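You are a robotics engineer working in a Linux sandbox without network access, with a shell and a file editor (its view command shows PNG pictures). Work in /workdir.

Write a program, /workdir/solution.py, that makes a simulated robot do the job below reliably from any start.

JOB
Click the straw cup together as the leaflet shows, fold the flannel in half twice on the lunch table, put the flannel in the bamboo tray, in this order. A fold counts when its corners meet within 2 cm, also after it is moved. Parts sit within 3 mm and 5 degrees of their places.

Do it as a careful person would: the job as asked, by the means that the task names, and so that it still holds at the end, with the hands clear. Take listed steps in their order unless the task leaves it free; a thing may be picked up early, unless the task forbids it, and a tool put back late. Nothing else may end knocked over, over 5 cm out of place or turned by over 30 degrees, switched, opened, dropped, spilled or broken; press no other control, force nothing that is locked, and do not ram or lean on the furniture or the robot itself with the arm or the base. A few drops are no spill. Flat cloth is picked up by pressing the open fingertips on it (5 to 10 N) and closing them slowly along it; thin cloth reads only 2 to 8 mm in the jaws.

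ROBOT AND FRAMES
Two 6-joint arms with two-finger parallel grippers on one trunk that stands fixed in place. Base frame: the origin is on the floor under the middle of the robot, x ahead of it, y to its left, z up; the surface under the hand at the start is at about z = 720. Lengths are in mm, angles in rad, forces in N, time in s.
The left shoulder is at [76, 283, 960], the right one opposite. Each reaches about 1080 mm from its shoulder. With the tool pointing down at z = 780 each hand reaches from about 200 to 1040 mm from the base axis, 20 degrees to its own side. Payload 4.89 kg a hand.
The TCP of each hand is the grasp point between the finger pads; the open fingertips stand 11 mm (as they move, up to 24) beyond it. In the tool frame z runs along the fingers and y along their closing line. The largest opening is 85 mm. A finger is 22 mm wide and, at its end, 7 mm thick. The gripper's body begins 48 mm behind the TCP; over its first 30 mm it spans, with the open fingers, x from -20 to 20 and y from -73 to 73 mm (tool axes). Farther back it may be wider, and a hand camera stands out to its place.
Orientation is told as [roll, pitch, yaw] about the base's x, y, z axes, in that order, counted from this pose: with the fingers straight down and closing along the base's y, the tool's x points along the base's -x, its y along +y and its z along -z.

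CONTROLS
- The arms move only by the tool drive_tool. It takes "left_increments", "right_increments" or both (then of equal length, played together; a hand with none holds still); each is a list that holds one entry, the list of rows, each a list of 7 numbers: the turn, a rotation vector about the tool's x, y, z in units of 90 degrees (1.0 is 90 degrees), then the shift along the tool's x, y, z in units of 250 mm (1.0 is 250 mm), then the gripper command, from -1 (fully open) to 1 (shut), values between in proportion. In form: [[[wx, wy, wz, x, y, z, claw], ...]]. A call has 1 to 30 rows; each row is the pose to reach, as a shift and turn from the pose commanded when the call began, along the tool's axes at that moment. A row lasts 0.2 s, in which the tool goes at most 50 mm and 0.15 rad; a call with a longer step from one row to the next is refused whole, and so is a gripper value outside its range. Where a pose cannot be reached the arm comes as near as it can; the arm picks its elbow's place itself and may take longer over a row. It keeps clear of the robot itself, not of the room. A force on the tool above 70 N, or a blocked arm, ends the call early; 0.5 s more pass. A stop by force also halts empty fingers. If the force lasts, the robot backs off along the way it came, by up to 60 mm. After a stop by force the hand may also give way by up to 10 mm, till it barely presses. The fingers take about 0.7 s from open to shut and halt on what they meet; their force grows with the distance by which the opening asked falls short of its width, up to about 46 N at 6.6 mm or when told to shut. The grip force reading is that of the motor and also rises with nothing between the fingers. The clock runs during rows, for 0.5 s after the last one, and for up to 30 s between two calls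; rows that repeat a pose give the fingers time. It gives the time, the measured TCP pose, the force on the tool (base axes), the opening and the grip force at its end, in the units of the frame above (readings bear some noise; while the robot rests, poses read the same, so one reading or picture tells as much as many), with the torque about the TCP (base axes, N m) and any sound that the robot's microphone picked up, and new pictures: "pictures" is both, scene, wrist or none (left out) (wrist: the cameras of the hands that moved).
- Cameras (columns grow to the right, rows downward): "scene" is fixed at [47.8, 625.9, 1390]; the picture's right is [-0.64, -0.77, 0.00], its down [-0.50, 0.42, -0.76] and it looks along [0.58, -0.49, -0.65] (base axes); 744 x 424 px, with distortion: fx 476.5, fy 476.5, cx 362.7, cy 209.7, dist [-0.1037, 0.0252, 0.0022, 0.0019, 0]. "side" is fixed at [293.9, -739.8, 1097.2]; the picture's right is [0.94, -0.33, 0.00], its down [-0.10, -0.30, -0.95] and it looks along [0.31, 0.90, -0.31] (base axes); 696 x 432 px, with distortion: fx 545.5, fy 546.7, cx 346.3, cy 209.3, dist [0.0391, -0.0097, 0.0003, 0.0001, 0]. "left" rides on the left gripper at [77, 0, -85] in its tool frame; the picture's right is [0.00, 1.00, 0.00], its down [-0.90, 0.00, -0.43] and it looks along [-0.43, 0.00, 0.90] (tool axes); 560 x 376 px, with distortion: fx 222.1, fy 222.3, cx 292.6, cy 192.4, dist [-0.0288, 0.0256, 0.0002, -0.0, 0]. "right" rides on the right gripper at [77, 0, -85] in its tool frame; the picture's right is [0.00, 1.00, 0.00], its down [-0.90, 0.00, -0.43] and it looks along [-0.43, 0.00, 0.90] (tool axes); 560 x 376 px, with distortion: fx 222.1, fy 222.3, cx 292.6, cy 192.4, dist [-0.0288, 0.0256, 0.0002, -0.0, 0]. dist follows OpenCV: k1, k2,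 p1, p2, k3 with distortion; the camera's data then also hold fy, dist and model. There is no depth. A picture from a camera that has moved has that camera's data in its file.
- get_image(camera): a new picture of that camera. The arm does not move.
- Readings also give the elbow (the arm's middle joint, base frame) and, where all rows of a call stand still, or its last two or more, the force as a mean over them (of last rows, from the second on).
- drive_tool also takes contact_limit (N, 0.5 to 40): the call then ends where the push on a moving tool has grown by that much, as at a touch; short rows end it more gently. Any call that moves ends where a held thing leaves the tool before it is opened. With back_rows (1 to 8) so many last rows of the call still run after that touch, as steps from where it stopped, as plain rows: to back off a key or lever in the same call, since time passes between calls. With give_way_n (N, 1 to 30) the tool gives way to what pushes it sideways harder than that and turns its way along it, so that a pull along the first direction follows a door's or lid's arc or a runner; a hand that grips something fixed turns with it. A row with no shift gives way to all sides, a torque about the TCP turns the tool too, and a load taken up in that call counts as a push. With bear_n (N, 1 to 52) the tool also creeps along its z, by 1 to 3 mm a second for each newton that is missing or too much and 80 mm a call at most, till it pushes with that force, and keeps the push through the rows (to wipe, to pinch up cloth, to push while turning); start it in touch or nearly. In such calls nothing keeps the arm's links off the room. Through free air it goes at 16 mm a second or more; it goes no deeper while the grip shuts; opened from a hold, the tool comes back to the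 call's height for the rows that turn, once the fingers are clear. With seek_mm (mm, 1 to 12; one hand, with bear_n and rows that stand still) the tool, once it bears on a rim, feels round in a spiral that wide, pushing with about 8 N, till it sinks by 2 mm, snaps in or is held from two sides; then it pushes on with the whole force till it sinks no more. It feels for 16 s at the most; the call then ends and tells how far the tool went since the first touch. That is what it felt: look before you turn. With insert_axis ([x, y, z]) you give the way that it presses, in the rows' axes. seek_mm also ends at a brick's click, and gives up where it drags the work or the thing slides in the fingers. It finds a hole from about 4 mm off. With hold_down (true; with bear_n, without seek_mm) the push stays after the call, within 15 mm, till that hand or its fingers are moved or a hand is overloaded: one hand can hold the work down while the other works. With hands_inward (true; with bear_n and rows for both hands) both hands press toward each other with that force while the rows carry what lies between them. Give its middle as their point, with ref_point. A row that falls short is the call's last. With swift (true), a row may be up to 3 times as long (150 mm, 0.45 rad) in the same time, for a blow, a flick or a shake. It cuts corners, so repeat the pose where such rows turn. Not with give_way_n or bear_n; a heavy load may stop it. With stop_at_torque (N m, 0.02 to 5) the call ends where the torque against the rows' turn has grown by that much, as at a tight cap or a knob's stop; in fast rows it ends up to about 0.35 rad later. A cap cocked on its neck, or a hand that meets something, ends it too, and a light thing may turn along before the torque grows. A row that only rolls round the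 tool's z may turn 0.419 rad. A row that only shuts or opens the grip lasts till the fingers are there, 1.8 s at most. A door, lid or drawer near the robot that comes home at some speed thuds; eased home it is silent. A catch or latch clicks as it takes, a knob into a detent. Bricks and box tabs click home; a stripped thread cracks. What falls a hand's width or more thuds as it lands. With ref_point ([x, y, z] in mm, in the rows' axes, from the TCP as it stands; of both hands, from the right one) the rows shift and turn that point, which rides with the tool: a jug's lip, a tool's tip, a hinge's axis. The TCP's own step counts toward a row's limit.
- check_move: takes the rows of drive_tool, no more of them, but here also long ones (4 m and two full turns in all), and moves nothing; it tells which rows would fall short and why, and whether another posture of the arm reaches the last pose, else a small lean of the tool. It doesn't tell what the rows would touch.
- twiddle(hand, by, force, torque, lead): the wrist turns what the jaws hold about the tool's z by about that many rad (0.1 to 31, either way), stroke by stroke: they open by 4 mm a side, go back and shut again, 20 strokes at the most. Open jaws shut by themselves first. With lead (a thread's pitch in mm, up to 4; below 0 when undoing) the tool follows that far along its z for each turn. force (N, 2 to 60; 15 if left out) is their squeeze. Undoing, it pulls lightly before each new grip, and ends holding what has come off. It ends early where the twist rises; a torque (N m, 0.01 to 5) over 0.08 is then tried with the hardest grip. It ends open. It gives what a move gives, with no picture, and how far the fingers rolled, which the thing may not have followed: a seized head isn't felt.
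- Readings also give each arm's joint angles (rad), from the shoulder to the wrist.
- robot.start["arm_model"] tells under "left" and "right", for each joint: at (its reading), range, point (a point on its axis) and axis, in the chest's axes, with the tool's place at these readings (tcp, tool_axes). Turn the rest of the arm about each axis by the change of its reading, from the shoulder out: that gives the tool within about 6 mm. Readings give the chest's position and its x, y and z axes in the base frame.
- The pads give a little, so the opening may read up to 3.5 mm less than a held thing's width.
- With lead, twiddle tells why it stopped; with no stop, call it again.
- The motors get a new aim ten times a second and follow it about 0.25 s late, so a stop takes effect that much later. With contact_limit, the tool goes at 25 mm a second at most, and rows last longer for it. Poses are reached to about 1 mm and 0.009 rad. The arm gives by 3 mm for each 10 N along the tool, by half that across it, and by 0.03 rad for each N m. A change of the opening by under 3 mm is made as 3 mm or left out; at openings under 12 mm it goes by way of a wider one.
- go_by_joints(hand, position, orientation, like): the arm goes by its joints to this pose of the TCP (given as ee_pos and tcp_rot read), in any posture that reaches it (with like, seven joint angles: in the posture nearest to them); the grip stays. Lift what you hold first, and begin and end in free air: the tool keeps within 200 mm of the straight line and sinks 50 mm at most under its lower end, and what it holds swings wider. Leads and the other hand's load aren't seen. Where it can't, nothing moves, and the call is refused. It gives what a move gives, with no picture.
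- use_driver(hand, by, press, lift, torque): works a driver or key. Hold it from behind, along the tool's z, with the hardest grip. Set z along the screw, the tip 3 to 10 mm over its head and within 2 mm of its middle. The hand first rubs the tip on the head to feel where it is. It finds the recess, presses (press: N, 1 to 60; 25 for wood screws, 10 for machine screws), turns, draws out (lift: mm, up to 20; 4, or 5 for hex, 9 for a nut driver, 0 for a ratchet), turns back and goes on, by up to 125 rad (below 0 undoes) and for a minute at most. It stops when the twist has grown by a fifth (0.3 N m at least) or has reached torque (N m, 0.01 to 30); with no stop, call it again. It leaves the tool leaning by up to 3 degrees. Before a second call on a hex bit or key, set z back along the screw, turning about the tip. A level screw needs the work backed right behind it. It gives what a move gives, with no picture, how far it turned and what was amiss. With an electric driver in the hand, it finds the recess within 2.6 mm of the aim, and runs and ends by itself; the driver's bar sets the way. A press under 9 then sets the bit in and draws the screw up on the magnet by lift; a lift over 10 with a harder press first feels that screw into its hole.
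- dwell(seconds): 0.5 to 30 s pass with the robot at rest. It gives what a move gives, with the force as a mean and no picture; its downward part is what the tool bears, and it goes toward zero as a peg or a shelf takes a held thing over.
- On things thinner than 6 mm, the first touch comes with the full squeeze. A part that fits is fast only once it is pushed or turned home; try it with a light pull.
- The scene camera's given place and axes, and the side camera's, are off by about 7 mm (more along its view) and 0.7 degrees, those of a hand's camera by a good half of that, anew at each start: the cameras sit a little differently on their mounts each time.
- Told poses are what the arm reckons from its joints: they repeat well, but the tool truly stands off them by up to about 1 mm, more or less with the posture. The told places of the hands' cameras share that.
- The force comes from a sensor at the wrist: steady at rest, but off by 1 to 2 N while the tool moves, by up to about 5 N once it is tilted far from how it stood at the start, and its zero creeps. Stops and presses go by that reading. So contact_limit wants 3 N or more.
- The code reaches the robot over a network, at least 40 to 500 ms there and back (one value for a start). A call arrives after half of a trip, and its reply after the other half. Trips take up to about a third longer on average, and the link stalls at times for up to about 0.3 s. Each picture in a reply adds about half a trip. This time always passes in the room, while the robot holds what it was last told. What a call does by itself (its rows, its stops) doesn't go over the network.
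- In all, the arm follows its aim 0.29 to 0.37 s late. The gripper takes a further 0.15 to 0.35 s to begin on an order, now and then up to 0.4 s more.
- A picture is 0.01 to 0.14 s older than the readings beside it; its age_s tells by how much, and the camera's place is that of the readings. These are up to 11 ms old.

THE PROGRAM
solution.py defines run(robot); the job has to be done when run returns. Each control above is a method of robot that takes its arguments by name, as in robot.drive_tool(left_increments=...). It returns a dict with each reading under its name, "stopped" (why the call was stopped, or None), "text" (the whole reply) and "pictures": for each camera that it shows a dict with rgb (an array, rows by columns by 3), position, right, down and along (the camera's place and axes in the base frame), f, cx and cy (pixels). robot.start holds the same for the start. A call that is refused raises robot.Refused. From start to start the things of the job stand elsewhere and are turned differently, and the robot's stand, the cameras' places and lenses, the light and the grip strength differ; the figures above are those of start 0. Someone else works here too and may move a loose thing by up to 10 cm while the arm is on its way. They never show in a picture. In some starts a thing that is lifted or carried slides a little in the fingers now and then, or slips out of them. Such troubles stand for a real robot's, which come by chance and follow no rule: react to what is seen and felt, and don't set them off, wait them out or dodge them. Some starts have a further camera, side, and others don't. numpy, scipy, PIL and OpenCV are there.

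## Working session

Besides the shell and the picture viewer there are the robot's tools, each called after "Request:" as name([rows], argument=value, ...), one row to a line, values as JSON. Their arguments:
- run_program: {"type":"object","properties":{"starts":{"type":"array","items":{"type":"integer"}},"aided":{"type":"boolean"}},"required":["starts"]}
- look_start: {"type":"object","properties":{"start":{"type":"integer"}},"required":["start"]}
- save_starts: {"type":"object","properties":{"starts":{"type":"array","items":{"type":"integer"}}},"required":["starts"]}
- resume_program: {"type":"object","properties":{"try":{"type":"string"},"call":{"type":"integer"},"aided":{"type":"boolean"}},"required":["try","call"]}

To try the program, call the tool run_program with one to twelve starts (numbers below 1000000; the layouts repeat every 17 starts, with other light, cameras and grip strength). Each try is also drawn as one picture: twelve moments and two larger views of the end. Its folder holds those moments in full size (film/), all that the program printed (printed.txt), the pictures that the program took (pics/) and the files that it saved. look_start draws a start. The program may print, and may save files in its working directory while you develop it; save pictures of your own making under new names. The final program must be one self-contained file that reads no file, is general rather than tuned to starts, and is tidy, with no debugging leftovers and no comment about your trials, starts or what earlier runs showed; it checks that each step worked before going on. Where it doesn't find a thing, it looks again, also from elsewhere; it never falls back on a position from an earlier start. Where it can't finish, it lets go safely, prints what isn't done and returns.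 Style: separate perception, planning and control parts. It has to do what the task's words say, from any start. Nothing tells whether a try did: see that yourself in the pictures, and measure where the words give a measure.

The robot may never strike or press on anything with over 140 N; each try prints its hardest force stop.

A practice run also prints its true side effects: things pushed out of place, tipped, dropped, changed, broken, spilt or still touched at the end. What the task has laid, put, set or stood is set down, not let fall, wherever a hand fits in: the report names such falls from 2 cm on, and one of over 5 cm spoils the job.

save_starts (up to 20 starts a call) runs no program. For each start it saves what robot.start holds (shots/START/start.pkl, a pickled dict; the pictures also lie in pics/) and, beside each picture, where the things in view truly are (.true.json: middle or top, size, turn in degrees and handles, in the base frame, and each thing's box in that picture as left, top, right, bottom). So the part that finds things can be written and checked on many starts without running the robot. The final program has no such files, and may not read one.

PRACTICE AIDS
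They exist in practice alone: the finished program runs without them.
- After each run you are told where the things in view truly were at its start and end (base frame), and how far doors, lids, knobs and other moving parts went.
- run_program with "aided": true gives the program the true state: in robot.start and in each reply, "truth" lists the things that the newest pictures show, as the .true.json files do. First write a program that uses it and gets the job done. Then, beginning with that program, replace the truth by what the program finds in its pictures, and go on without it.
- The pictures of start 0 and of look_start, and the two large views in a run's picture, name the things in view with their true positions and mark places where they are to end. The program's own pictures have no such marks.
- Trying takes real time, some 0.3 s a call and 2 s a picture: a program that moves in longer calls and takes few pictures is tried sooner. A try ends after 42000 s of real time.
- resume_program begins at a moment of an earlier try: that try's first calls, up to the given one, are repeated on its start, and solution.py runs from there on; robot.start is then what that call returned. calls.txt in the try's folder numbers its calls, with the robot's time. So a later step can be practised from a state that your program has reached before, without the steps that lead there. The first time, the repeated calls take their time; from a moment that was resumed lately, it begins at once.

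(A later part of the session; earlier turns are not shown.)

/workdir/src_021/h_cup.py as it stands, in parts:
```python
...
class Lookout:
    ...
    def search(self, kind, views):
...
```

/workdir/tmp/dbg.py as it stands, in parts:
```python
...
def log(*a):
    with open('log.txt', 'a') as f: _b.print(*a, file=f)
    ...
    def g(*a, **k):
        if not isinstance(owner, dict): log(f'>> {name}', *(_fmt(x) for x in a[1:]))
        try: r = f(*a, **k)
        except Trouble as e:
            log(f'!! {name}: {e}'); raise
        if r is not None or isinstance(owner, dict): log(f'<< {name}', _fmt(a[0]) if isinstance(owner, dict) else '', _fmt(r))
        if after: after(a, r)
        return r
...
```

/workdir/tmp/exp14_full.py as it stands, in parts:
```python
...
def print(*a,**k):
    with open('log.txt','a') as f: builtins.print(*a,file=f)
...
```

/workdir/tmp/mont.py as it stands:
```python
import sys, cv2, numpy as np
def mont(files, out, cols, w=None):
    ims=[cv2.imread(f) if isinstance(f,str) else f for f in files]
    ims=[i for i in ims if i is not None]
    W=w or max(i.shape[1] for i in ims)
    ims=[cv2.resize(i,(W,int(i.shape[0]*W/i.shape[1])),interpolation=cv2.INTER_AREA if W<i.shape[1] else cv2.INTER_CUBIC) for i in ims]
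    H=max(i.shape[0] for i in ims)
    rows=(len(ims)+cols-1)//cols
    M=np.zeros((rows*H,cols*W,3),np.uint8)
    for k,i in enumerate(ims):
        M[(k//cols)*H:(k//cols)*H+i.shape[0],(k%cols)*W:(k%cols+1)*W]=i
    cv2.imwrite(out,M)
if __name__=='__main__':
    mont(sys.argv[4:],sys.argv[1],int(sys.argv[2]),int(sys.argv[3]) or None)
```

View /workdir/tmp/o.png

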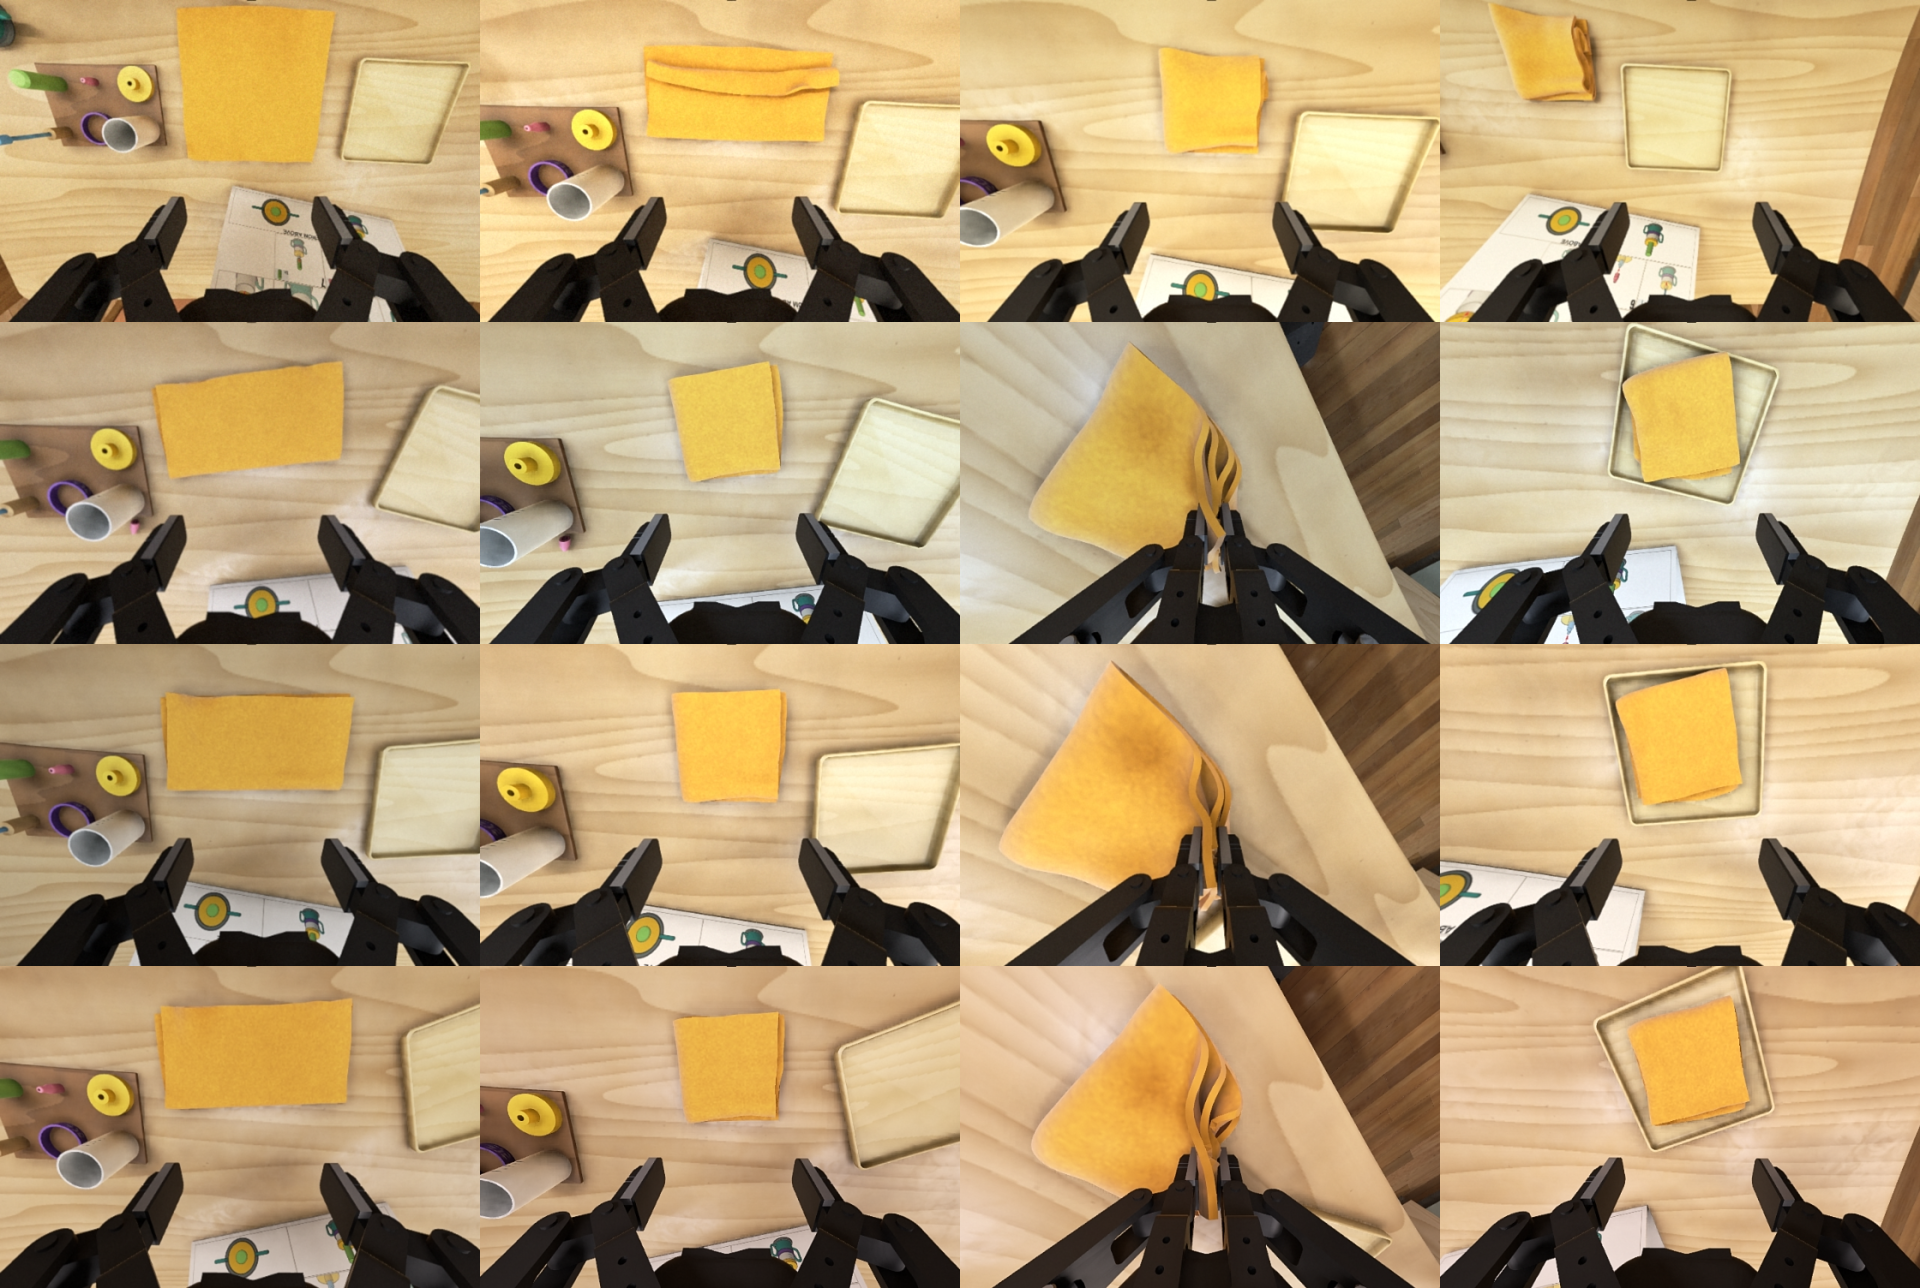

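```bash
cd /workdir && cat > tmp/fs3.py <<'P'
import sys,glob,re,numpy as np
for b in sys.argv[1:]:
  for d in sorted(glob.glob(f'/workdir/runs/{b}_start*')):
    L=open(d+'/log.txt').read().split('\n'); stage=None; idx=None
    for i,l in enumerate(L):
        m=re.match(r'>> (spread|fold_once|fold_again|put_in_tray)',l)
        if m: stage=m[1]
        if l.startswith('   CLOTH'):
            C=np.array(eval(re.search(r'\[\[.*?\]\]',l)[0]))
            if stage=='spread':
                c0=C.mean(0); idx=[int(np.argmax((C-c0)@v)) for v in ([1,1,0],[1,-1,0],[-1,-1,0],[-1,1,0])]
                if int(b)<23: idx=idx[::-1]
            if 'seen' in l: last=C; obs=L[i-1]
            if 'lifted' in l:
                o=[idx[3],idx[0],idx[1],idx[2]]
                tcp=np.array(eval(re.search(r'> (\[.*?\])',L[i-1])[1])); gap=re.search(r' g([\d.]+)/',L[i-1])[1]
                yaw=float(re.search(r' y(-?\d+)',L[i-1])[1]); out=np.array([np.cos(np.radians(yaw+90)),np.sin(np.radians(yaw+90))])
                seen=np.array(eval(re.search(r'corners (\[\[.*\]\])',obs)[1])); sc=seen[np.argmin(np.linalg.norm(seen-last[:,:2].mean(0),axis=1))]
                side=np.array([out[1],-out[0]])
                nxt=next((x for x in L[i:] if 'CLOTH seen' in x),'max ?')
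                print(d[-11:],'gap',gap,'depth rel seen',((last[o,:2]-sc)@out).round().astype(int),'side',((last[o,:2]-sc)@side).round().astype(int),'above tips',(C[o,2]-tcp[2]+24).round().astype(int),'side',((C[o,:2]-tcp[:2])@side).round().astype(int),'max',round(max(np.hypot(*(a-c)[:2]) for a in last for c in last)),'>',nxt.split('max ')[1]); break
P
python3 tmp/fs3.py 021 023; for d in runs/023_start*; do grep -A24 ">> fold_once" $d/log.txt | grep " l n1[58]" | tail -2 | awk '{printf "%s %s %s | ", $1,$3,$4}'; echo $(basename $d); done; ls runs/023_start70/film
```

```text
21_start145 gap 9.6 depth rel seen [-16  -3  -9 -22] side [-4 -3  5 -1] above tips [ 1  8 25 34] side [-4 -2  9  5] max 19 > 13
021_start51 gap 8.7 depth rel seen [ -7  -2 -12 -11] side [-21   2  -9  -4] above tips [ 4 10 20 48] side [-21   3  -7  -5] max 23 > 18
021_start52 gap 10.8 depth rel seen [ -8   5   3 -14] side [ 2 -1  6 -1] above tips [ 2  7 19 46] side [ 2 -1  6 -3] max 18 > 16
021_start55 gap 8.7 depth rel seen [-48 -15 -19 -37] side [-14 -11  -4  -2] above tips [-1 26 34 27] side [-14 -11  -4  -1] max 32 > 21
021_start56 gap 10.0 depth rel seen [-16  -3  -6 -21] side [-5 -8 -1 -7] above tips [ 2  7 16 40] side [-5 -8 -1  1] max 18 > 16
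021_start57 gap 9.3 depth rel seen [ -5   4   0 -11] side [-20  -7 -11  -4] above tips [ 2 11 18 46] side [-21  -6 -12 -12] max 17 > 22
021_start58 gap 6.8 depth rel seen [-26 -37 -28 -35] side [  1 -14  23 -22] above tips [ 4  7 29 30] side [  1 -13  24 -19] max 45 > 49
021_start59 gap 10.5 depth rel seen [ -8   0  -2 -18] side [-2 -6  5 -7] above tips [ 0  7 22 40] side [ 0 -5  5 -2] max 20 > 18
021_start61 gap 10.8 depth rel seen [-13   0  -4 -23] side [-5 -9 -1 -6] above tips [ 3  7 17 39] side [ -4 -10  -1   0] max 23 > 16
021_start63 gap 8.4 depth rel seen [-18  -4  -8 -25] side [7 1 9 4] above tips [ 8 13 49 34] side [7 0 5 1] max 21 > 22
021_start66 gap 10.2 depth rel seen [-16  -2  -6 -13] side [ 16   2   3 -10] above tips [ 0  4 28 46] side [19  2  6 -9] max 26 > 30
023_start68 gap 10.3 depth rel seen [ -6  -4  -4 -10] side [ 0 -6 -1 -7] above tips [ 1  7 12 55] side [ 0 -5  0 -4] max 9 > 13
023_start70 gap 14.0 depth rel seen [  5 -31 -29  -3] side [-12  33  30 -20] above tips [ 4 19 32 67] side [-11  35  26 -29] max 60 > 67
023_start71 gap 8.7 depth rel seen [-11 -14  -8 -17] side [  2  -9   3 -20] above tips [ 0  8 16 52] side [  0 -10   3 -17] max 25 > 30
023_start73 gap 7.7 depth rel seen [-15 -16 -13 -20] side [ 5 12  5 -3] above tips [ 0 14 18 46] side [ 5 14  2 -6] max 15 > 21
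023_start74 gap 10.5 depth rel seen [-1 -3 -2 -7] side [ 0  7 -5 -1] above tips [ 4  8 13 60] side [ 1  9 -3 -5] max 12 > 13
023_start79 gap 10.7 depth rel seen [ 5  1 -1 -6] side [-2  6 -6 -6] above tips [ 5  7 27 58] side [-1  6 -7 -5] max 13 > 19
023_start80 gap 8.8 depth rel seen [-16 -16 -15 -20] side [  5  -7   0 -15] above tips [ 6  9 15 42] side [  5  -7   1 -13] max 21 > ?
023_start81 gap 8.8 depth rel seen [-24 -12  -3 -13] side [  5 -18  -1 -24] above tips [ 2  6  6 56] side [  4 -22  -1 -22] max 32 > 41
023_start82 gap 7.6 depth rel seen [-11 -11  -8 -15] side [  0   0  -2 -12] above tips [-1  8 15 47] side [  0   0  -3 -20] max 13 > 63
023_start83 gap 10.0 depth rel seen [ -7   1  -2 -11] side [11  2  3  7] above tips [ 0 12 24 54] side [10  4  1  0] max 13 > 19
023_start84 gap 10.4 depth rel seen [ -1  -5  -3 -12] side [ -2  -6   1 -12] above tips [ 2  7 12 50] side [ -2  -6   2 -15] max 16 > 15
208.5 n18 [455.4, | 212.9 n15 [431.4, | 023_start68
255.4 n18 [403.5, | 264.2 n15 [379.5, | 023_start70
194.2 n18 [565.0, | 198.2 n15 [540.9, | 023_start71
189.9 n18 [569.6, | 194.0 n15 [545.5, | 023_start73
229.0 n18 [556.5, | 233.5 n15 [532.4, | 023_start74
358.6 n18 [513.1, | 363.1 n15 [489.0, | 023_start75
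238.6 n18 [553.9, | 242.8 n15 [529.8, | 023_start79
281.0 n18 [504.1, | 285.4 n15 [480.0, | 023_start80
169.1 n15 [698.1, | 194.1 n15 [441.0, | 023_start81
194.8 n18 [469.7, | 199.0 n15 [445.6, | 023_start82
186.4 n18 [510.5, | 190.7 n15 [486.4, | 023_start83
201.8 n18 [563.0, | 206.1 n15 [538.9, | 023_start84
00_0s.png
01_26s.png
02_60s.png
03_82s.png
04_104s.png
05_130s.png
06_150s.png
07_181s.png
08_219s.png
09_264s.png
10_297s.png
11_345s.png
```

```bash
cd /workdir/runs; python3 ../tmp/mont.py /workdir/tmp/o.png 4 480 $(ls 023_start75/pics/*_left.png 023_start75/pics/*_right.png | grep -v '/000' | sort | tail -8); grep -n ">> spread" -A200 023_start75/log.txt | grep -v "feel_heights\|3.5 stopped\| n2 \|find_flannel" | cut -c1-190 | sed -n 1,200p | grep -v "^[0-9]*-   [0-9.]* [lr] n" | cut -c1-170
```

```text
95:>> spread
96->> observe left [648.0, 42.8, 0.0]
100-<< observe  Patch(whole True area 0.319 c [647.0, 52.0] hd 6.5 sides [99.0, 268.0, 45.0, 262.0] rag 83 corners [[522.0, 60.0], [533.0, -38.0], [789.0, 40.0], [783.0, 
101-   CLOTH seen [[523.0, 43.0, 9.0], [632.0, -13.0, 3.0], [795.0, 11.0, 4.0], [627.0, 156.0, 8.0]] open 0.34 top 56.0 c [646.0, 39.0] max 274
102->> corners_to_lift
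107->> observe left [603.0, -112.2, 0.0]
112-<< observe  Patch(whole True area 0.332 c [585.0, -107.0] hd -24.0 sides [112.0, 249.0, 119.0, 212.0] rag 83 corners [[469.0, -2.0], [469.0, -115.0], [691.0, -227.0],
113-   CLOTH seen [[485.0, -41.0, 4.0], [518.0, -142.0, 3.0], [672.0, -234.0, 5.0], [630.0, -4.0, 4.0]] open 0.36 top 53.0 c [571.0, -118.0] max 269
114-<< corners_to_lift  (Tip([668.0, -235.0] 97 f26), Tip([630.0, -6.0] -114 f8))
116->> pinch . 9
126-<< pinch  10.15
127->> pinch . 9
137-<< pinch  3.25
146->> observe right [643.0, -97.2, 0.0]
150-<< observe  Patch(whole True area 0.847 c [630.0, -89.0] hd 1.9 sides [279.0, 269.0, 242.0, 302.0] rag 41 corners [[470.0, 35.0], [506.0, -241.0], [772.0, -202.0], [7
151-   CLOTH seen [[478.0, 34.0, 3.0], [572.0, -186.0, 3.0], [780.0, -221.0, 6.0], [770.0, 29.0, 7.0]] open 0.84 top 30.0 c [636.0, -100.0] max 395
152-!! spread: the flannel does not lie flat
153->> let_go
154->> let_go
155:>> spread
156->> observe left [629.7, -88.8, 0.0]
160-<< observe  Patch(whole True area 0.841 c [632.0, -90.0] hd 2.4 sides [277.0, 269.0, 242.0, 299.0] rag 42 corners [[473.0, 33.0], [508.0, -242.0], [774.0, -201.0], [7
161-   CLOTH seen [[478.0, 34.0, 3.0], [572.0, -186.0, 3.0], [780.0, -221.0, 6.0], [770.0, 29.0, 7.0]] open 0.84 top 30.0 c [636.0, -100.0] max 395
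162->> corners_to_lift
167->> observe left [603.0, -112.2, 0.0]
170-<< observe  Patch(whole True area 0.739 c [588.0, -110.0] hd -19.7 sides [278.0, 233.0, 215.0, 303.0] rag 32 corners [[493.0, 77.0], [440.0, -196.0], [662.0, -265.0],
171-   CLOTH seen [[496.0, 58.0, 3.0], [521.0, -182.0, 3.0], [683.0, -272.0, 5.0], [752.0, -76.0, 7.0]] open 0.74 top 30.0 c [589.0, -125.0] max 379
176->> observe left [603.0, -112.2, 0.0]
181-<< observe  Patch(whole True area 0.746 c [580.0, -124.0] hd 34.6 sides [337.0, 271.0, 255.0, 260.0] rag 92 corners [[421.0, -101.0], [616.0, -376.0], [708.0, -121.0]
182-   CLOTH seen [[581.0, 82.0, 3.0], [489.0, -138.0, 3.0], [626.0, -280.0, 16.0], [731.0, -168.0, 7.0]] open 0.69 top 32.0 c [576.0, -125.0] max 365
183-<< corners_to_lift  (Tip([732.0, -166.0] 167 f16), Tip([583.0, 80.0] -97 f9))
185->> pinch . 9
195-<< pinch  3.75
196->> pinch . 9
206-<< pinch  3.55
215->> observe right [643.0, -97.2, 0.0]
219-<< observe  Patch(whole True area 1.004 c [620.0, -107.0] hd 0.8 sides [296.0, 298.0, 299.0, 296.0] rag 36 corners [[473.0, 43.0], [477.0, -254.0], [775.0, -250.0], [
220-   CLOTH seen [[732.0, 16.0, 45.0], [476.0, 42.0, 3.0], [482.0, -254.0, 3.0], [770.0, -242.0, 7.0]] open 0.96 top 45.0 c [623.0, -103.0] max 409
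221->> fold_once
222->> pinch . 11
241-<< pinch  4.65
246->> observe right [563.0, -97.2, 0.0] 7 330
247-!! CAP
248-REAL 2252
```

View /workdir/tmp/o.png

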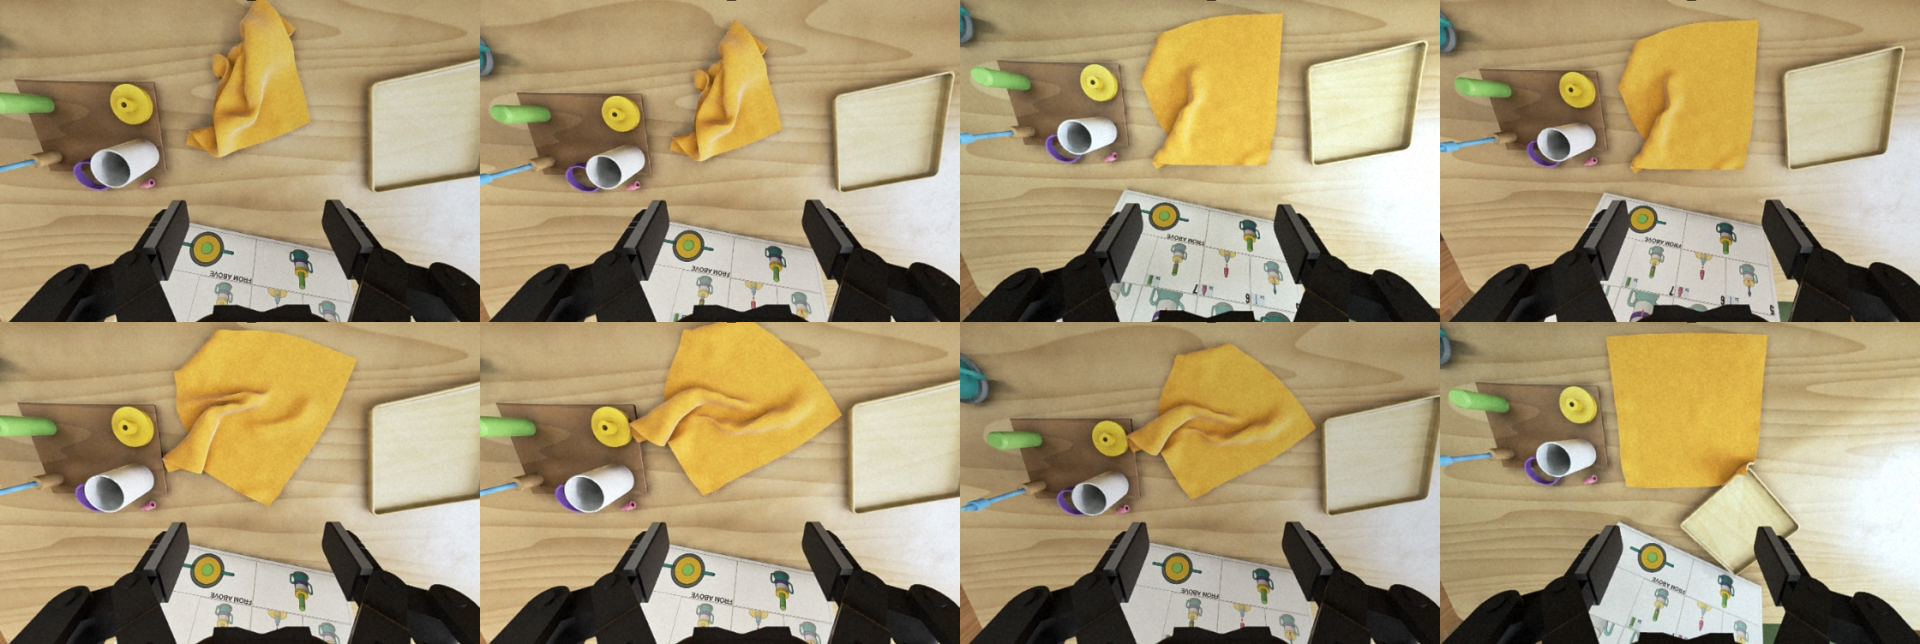

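```bash
cd /workdir; wc -l src/*.py; cat src/a_head.py src/f_clothplan.py
```

```text
  218 src/a_head.py
   98 src/b_view.py
  288 src/c_parts.py
  147 src/d_table.py
  226 src/e_plan.py
  143 src/f_clothplan.py
  218 src/g_control.py
  379 src/h_cup.py
  182 src/i_flannel.py
   23 src/j_run.py
 1922 total
"""Assemble the straw cup, fold the flannel twice and put it in the bamboo tray.

Lengths are in mm and angles in degrees. x and y are those of the robot's base;
z is the height above the table top.
"""
import re
from collections import namedtuple
from dataclasses import dataclass, replace
from functools import partial
from itertools import combinations, product

import cv2
import numpy as np
from scipy.ndimage import map_coordinates
from scipy.optimize import least_squares
from scipy.spatial.transform import Rotation

# ---------------------------------------------------------------------------
# What is known of the robot and the things
# ---------------------------------------------------------------------------

TABLE_HEIGHT = 720.0
WIDE_OPEN = 85.0
CAMERA_PLACE = np.array([77.0, 0.0, -85.0])     # in the tool frame
SHOULDER_LEVEL, WRIST_LENGTH, WRIST_REACH = 240.0, 242.0, 897.0
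GIVE = .3                                       # mm for each N along the tool
TRAVEL_LEVEL = 215.0
BOARD_SIDES, BOARD_THICKNESS = (165.0, 230.0), 8.0
HANDLE_MIDDLE, HANDLE_TOP = 55.0, 72.0
STAND_TOP = 45.0
TRAY_SIDE, TRAY_RIM = 204.0, 18.0
CLOTH_SIDE = 292.0
FLAP = 53.0                                     # cloth that is taken between the fingers for a fold
FIRST_FOLD_OVERSHOOT, FIRST_FOLD_SHEAR, FIRST_FOLD_LEAN = 2.0, 8.0, 45.0
SECOND_FOLD_SHEAR = 3.0
SECOND_FOLD_OVERSHOOT = 5.0
CORNER_FLAP = 52.0
CARRYING_LEAN, PIN = -10.0, .7
CLICK_FORCE, SEATING_FORCE, SIDEWAYS_FORCE = 52.0, 22.0, 14.0

X, Y, Z = np.eye(3)


@dataclass(frozen=True)
class Kind:
    """A round part of the cup."""
    name: str
    section: tuple      # closed outline (radius, height), outer wall first
    creases: tuple      # corners of the section that show as edges from above
    colours: tuple      # ranges: least and most hue, least and most saturation
    seat: float         # height of its foot in the finished cup
    entry: float        # height of its foot where it starts to engage
    grip_at: float      # height of the fingertips above its foot
    grip_width: float
    opening: float      # jaws before the grip
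    hidden: float = 0   # height below which something else usually covers it
    clicks: bool = False
    contrast: tuple = None      # for a pale part: the mix of red, green and blue in which it stands out
    coloured: float = 0         # height below which its upright wall takes on the table's colour

    @property
    def height(self):
        return max(h for _, h in self.section)

    @property
    def radius(self):
        return max(r for r, _ in self.section)


HOLDER = Kind('holder', ((0, 0), (34, 0), (34, 46), (30.5, 46), (30.5, 8), (0, 8)), (2, 3),
              ((150, 186, .2, 1),), seat=0, entry=0, grip_at=44, grip_width=6, opening=44, hidden=14)
LINER = Kind('liner', ((0, 0), (30, 0), (30, 90), (27.5, 90), (27.5, 3), (0, 3)), (2, 3),
             ((0, 360, 0, .27),), seat=8, entry=46, grip_at=66, grip_width=60, opening=82, hidden=56,
             contrast=(0, 0, 1), coloured=89)
BAND = Kind('band', ((30.5, 0), (33.5, 0), (33.5, 14), (30.5, 14)), (),
            ((250, 320, .16, 1),), seat=46, entry=98, grip_at=3, grip_width=67, opening=85)
LID = Kind('lid', ((4.5, 0), (33, 0), (33, 14), (11, 14), (11, 28), (4.5, 28)), (5,),
           ((45, 66, .45, 1), (41, 66, .6, 1), (38, 66, .78, 1)),
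           seat=89, entry=98, grip_at=15.5, grip_width=22, opening=48, clicks=True)
STRAW = Kind('straw', ((0, 0), (4, 0), (4, 100), (8, 100), (8, 114), (4, 114), (4, 124), (0, 124)), (),
             ((186, 225, .2, 1),), seat=17, entry=117, grip_at=101, grip_width=16, opening=38, hidden=42,
             contrast=(-1, 0, 1), coloured=100)
MOUTHPIECE = Kind('mouthpiece', ((0, 0), (7.4, 0), (7.4, 16), (4.5, 30), (0, 30)), (),
                  ((322, 368, .2, 1),), seat=131, entry=141, grip_at=2.5, grip_width=15, opening=38, clicks=True)
COVER = Kind('cover', ((0, 0), (14.5, 0), (14.5, 65), (12, 68), (0, 68)), (),
             ((68, 125, .25, 1),), seat=101, entry=117, grip_at=40, grip_width=29, opening=52, clicks=True)
PARTS = (LINER, BAND, LID, STRAW, MOUTHPIECE, COVER)    # in the leaflet's order


class Trouble(Exception):
    """A step cannot be finished."""


# ---------------------------------------------------------------------------
# Geometry
# ---------------------------------------------------------------------------

def unit(v):
    v = np.asarray(v, float)
    return v / np.maximum(np.linalg.norm(v, axis=-1, keepdims=True), 1e-9)


def distance(a, b):
    """Distance as seen from above."""
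    return float(np.hypot(a[0] - b[0], a[1] - b[1]))


def at(point, z):
    return np.array([point[0], point[1], z], float)


def heading(v):
    return float(np.degrees(np.arctan2(v[1], v[0])))


def towards(angle):
    return np.array([np.cos(np.radians(angle)), np.sin(np.radians(angle)), 0.0])


def wrap(angle, period=360):
    return (angle + period / 2) % period - period / 2


def turn(axis, angle):
    return Rotation.from_rotvec(unit(axis) * np.radians(angle)).as_matrix()


def angle_between(a, b):
    return float(np.degrees(np.arccos(np.clip(unit(a) @ unit(b), -1, 1))))


def frame_on(axis):
    """Axes (as columns) whose third is the given one."""
    first = unit(np.cross(Y if abs(axis[1]) < .9 else X, axis))
    return np.column_stack([first, np.cross(axis, first), axis])


def pointing_down(yaw):
    """Tool axes with the fingers down; the camera is on the side of -towards(yaw)."""
    return turn(Z, yaw) @ np.diag([-1.0, 1.0, -1.0])


def leaned(axes, side, angle):
    """The tool axes with the wrist leaned toward a side."""
    return turn(np.cross(Z, side), angle) @ axes


def finger_reach(gap):
    """How far the fingertips stand beyond the TCP at this opening."""
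    return 24 - 57.15 * (1 - np.sqrt(1 - (gap / 114.3 - .103) ** 2))


def hand_boxes(gap):
    """Boxes (low corner, high corner) in the tool frame that cover camera, body, knuckles and fingers."""
    half, tip = gap / 2, finger_reach(gap)
    boxes = [((35, -28, -125), (105, 28, -72)),
             ((-40, -64, -170), (40, 64, -78)),
             ((-20, -half - 31, -78), (20, half + 31, -48))]
    for low, high, width, start, end in ((0, 9, 11, tip - 22, tip), (0, 15, 12, tip - 40, tip - 22),
                                         (0, 31, 20, -48, tip - 40)):
        boxes += [((-width, half + low, start), (width, half + high, end)),
                  ((-width, -half - high, start), (width, -half - low, end))]
    return np.array(boxes, float)


def box_corners(boxes):
    return boxes[:, :1] + np.array(list(product((0, 1), repeat=3))) * (boxes[:, 1:] - boxes[:, :1])


@dataclass(frozen=True)
class Body:
    """A part at a place: the middle of its foot and the direction of its axis."""
    kind: Kind
    foot: np.ndarray
    axis: np.ndarray

    def point(self, height):
        return self.foot + self.axis * height

    @property
    def middle(self):
        return self.point(self.kind.height / 2)

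    @property
    def tilt(self):
        return angle_between(self.axis, Z)

    @property
    def lying(self):
        return self.tilt > 40

    @property
    def lowest_seen(self):
        """Its height from which on nothing is likely to cover it."""
        return 0 if self.lying else self.kind.hidden

    def surface(self, spacing=5.0, lowest=0.0):
        """Points spread over its walls."""
        rings, section = [], np.array(self.kind.section, float)
        for a, b in zip(section, np.roll(section, -1, 0)):
            count = int(np.ceil(np.linalg.norm(b - a) / spacing))
            for r, h in a + np.outer((np.arange(count) + .5) / count, b - a):
                if h >= lowest:
                    t = np.linspace(0, 2 * np.pi, max(6, int(2 * np.pi * r / spacing)), endpoint=False)
                    rings.append(np.column_stack([r * np.cos(t), r * np.sin(t), np.full(len(t), h)]))
        return self.foot + np.vstack(rings) @ frame_on(self.axis).T

    def coloured_surface(self, spacing, lowest):
        return self.surface(spacing, lowest if self.lying else max(lowest, self.kind.coloured))

    def carried(self, origin, axes):
        """The body, given in a frame, in the coordinates that the frame is given in."""
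        return Body(self.kind, origin + axes @ self.foot, axes @ self.axis)

    def seen_from(self, origin, axes):
        return Body(self.kind, (self.foot - origin) @ axes, self.axis @ axes)


# ---------------------------------------------------------------------------
# Planning: the flannel
# ---------------------------------------------------------------------------

Fold = namedtuple('Fold', 'pinch over out')


def fingertips_at(place, axes, gap, side=None):
    """The pose that puts the middle of the fingertips, or the pad of the finger on one side, at a place."""
    if side is not None:
        place = place - axes[:, 1] * np.sign(axes[:, 1] @ side) * gap / 2
    return Way(place - axes[:, 2] * finger_reach(gap), axes)


@dataclass
class Pinch:
    """Open fingers for the cloth: the inner one at a spot, the outer one toward the cloth's edge.

    The inner finger goes a share of the way as they close. With half, they gather a pleat;
    with none, it pins the cloth while the outer one slides under the edge and turns it up.
    """
    spot: np.ndarray
    outward: np.ndarray
    yaw: float
    opening: float
    thickness: float    # by how much the inner finger is likely to stand higher
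    share: float = 0.0
    lean: float = 30.0  # the most that the wrist leans

    def leaning(self, place, lean, gap):
        """The hand with the inner fingertip at a place and the wrist leaned outward."""
        return fingertips_at(place, leaned(pointing_down(self.yaw), self.outward, lean), gap, -self.outward)

    def pose(self, inner, outer, gap):
        """The hand with its fingertips at these heights, as far as a moderate lean allows."""
        lean = np.degrees(np.arcsin(np.clip((inner - outer) / (gap + 7), -1, 1))).clip(-self.lean, self.lean)
        return self.leaning(at(self.spot + self.share * (self.opening - gap) * self.outward, inner), lean, gap)

    def closing(self, inner, outer):
        """Rows that shut the fingers, which lag by a row, with their tips kept at these heights."""
        asked = [self.opening] * 2 + list(np.arange(self.opening - 7, 13, -7)) + [0, 0]
        actual = [self.opening] + asked[:-2] + [12]
        return [self.pose(inner + .03 * i, outer + .03 * i, gap)._replace(opening=order)
                for i, (order, gap) in enumerate(zip(asked, actual))]

    def opening_up(self, place, lean, gap, opening):
        """Rows that open the fingers with the inner one kept at a place."""
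        asked = list(np.linspace(gap + 4, opening, 5)) + [opening] * 2
        return [self.leaning(place + .05 * i * Z, lean, actual)._replace(opening=order)
                for i, (order, actual) in enumerate(zip(asked, [gap] + asked))]


def corner_pinch(tips, centre, side, base):
    """Along the diagonal of the right (side -1) or left (1) one of two corners.

    Of the two ways to hold the hand, it takes the one that leaves the corner untwisted when the cloth is laid.
    """
    tip = tips[side > 0]
    inward = unit(tip.inward + unit(centre - tip.place))
    hem_is_far = np.cross(tips[1].place - tips[0].place, centre - tips[0].place)[2] > 0
    yaw = heading(inward) + 90 * side * (1 if hem_is_far else -1)
    if abs(wrap(yaw - heading(tip.place - base))) > 155:
        yaw += 180
    return Pinch(tip.place + CORNER_FLAP * inward, -inward, yaw, CORNER_FLAP + 22, thickness=5)


def laying_ways(scene, y, side):
    """One hand's way to lower the hanging cloth past the table's edge and draw it flat onto the top.

    side is 1 for the left hand and -1 for the right one.
    """
    course = ((-20, 330, 90, 0), (-20, 210, 90, 0), (75, 180, 80, 0), (195, 100, 65, 0),
              (280, 65, 50, 0), (340, 58, 45, 0), (328, 34, 45, 8))
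    return [Way(np.array([scene.edge + ahead, y - side * slack, z]), pointing_down(-side * yaw))
            for ahead, z, yaw, slack in course]


def fold_over(start, goal, thickness, wanted_yaw, last_lean):
    """One hand's part in a fold that brings a place on the cloth's edge to a goal.

    Gives the pinch, the way over, and the way out of the cloth.
    """
    across = unit(goal - start)
    pinch = Pinch(start + FLAP * across, -across, nearest_yaw(across, wanted_yaw), FLAP + 9, thickness, lean=7)
    end = at(goal - FLAP * across, 12 + 1.25 * thickness)
    over = [pinch.leaning(at(pinch.spot + (end - pinch.spot) * (1 - np.cos(np.pi * t)) / 2,
                             end[2] + 8 * (1 - t) + 53 * np.sin(np.pi * t)),
                          pinch.lean - (pinch.lean + last_lean) * min(1, 1.3 * t), 10)
            for t in np.linspace(0, 1, 9)[1:]]
    out = [pinch.leaning(end + away * across + up * Z, less - last_lean, 75)
           for away, up, less in ((29, 8, 4), (70, 28, 17), (70, 100, 30))]
    return Fold(pinch, over, pinch.opening_up(end, -last_lean, 10, 75) + out)


def first_fold(corners, side):
    """For the left (side 1) or the right (-1) hand: the far hem goes onto the near one."""
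    near_left, near_right, far_right, far_left = corners
    near, far = (near_left, far_left) if side > 0 else (near_right, far_right)
    leftward = unit(near_left - near_right)
    goal = near + FIRST_FOLD_OVERSHOOT * unit(near - far) + FIRST_FOLD_SHEAR * leftward
    inset = -side * 50 * leftward
    return fold_over(far + inset, goal + inset, 4, -90 * side, FIRST_FOLD_LEAN)


def second_fold(corners):
    """The strip's right end goes onto its left end."""
    near_left, near_right, _, _ = corners
    leftward = unit(near_left - near_right)
    ahead = np.cross(leftward, Z)
    goal = near_left + SECOND_FOLD_OVERSHOOT * leftward - SECOND_FOLD_SHEAR * ahead
    return fold_over(near_right + 50 * ahead, goal + 50 * ahead, 8, 0, 60)


def corner_scoop(patch, open_corner):
    """The scoop along the packet's diagonal at the corner where the flannel's four corners meet."""
    corner = min(patch.corners(), key=lambda c: distance(c, open_corner))
    outward = towards(heading(corner - patch.centre) + wrap(patch.heading + 45 - heading(corner - patch.centre), 90))
    return Pinch(corner - 74 * outward, outward, nearest_yaw(outward, 0), WIDE_OPEN - 1, thickness=18)


def lies_in(patch, tray):
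    return np.abs((patch.border - tray.centre) @ turn(Z, tray.heading))[:, :2].max() < TRAY_SIDE / 2 + 15


def drag_to_tray(scoop, z, packet_centre, tray):
    """The way that draws the packet, corner first, along a diagonal into the tray; the way out; the corner's place."""
    start, facing = at(scoop.spot, 0), heading(scoop.outward)
    course = heading(tray.centre - packet_centre)
    arrival = course + wrap(tray.heading + 45 - course, 90)
    end = at(tray.centre, 0) + turn(Z, arrival - facing) @ (start - packet_centre)
    lead = distance(start, end) / 2.5
    knots = np.array([start, start + lead * towards((course + facing) / 2), end - lead * towards(arrival), end])
    drag = []
    for t in np.linspace(0, 1, 11)[1:]:
        place = np.array([(1 - t) ** 3, 3 * (1 - t) ** 2 * t, 3 * (1 - t) * t ** 2, t ** 3]) @ knots
        spin = wrap(arrival - facing) * min(1, 1.25 * t)
        turned = replace(scoop, outward=towards(facing + spin), yaw=scoop.yaw + spin)
        drag.append(turned.leaning(at(place, z + (35 if t < .85 else 25)), CARRYING_LEAN, 16))
    drag.append(turned.leaning(at(end, z + 9), CARRYING_LEAN, 16))
    out = turned.opening_up(at(end, z + 9), CARRYING_LEAN, 12, 70) + [turned.leaning(at(end, z + 60), CARRYING_LEAN, 70)]
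    return drag, out, end + 74 * towards(arrival)
```

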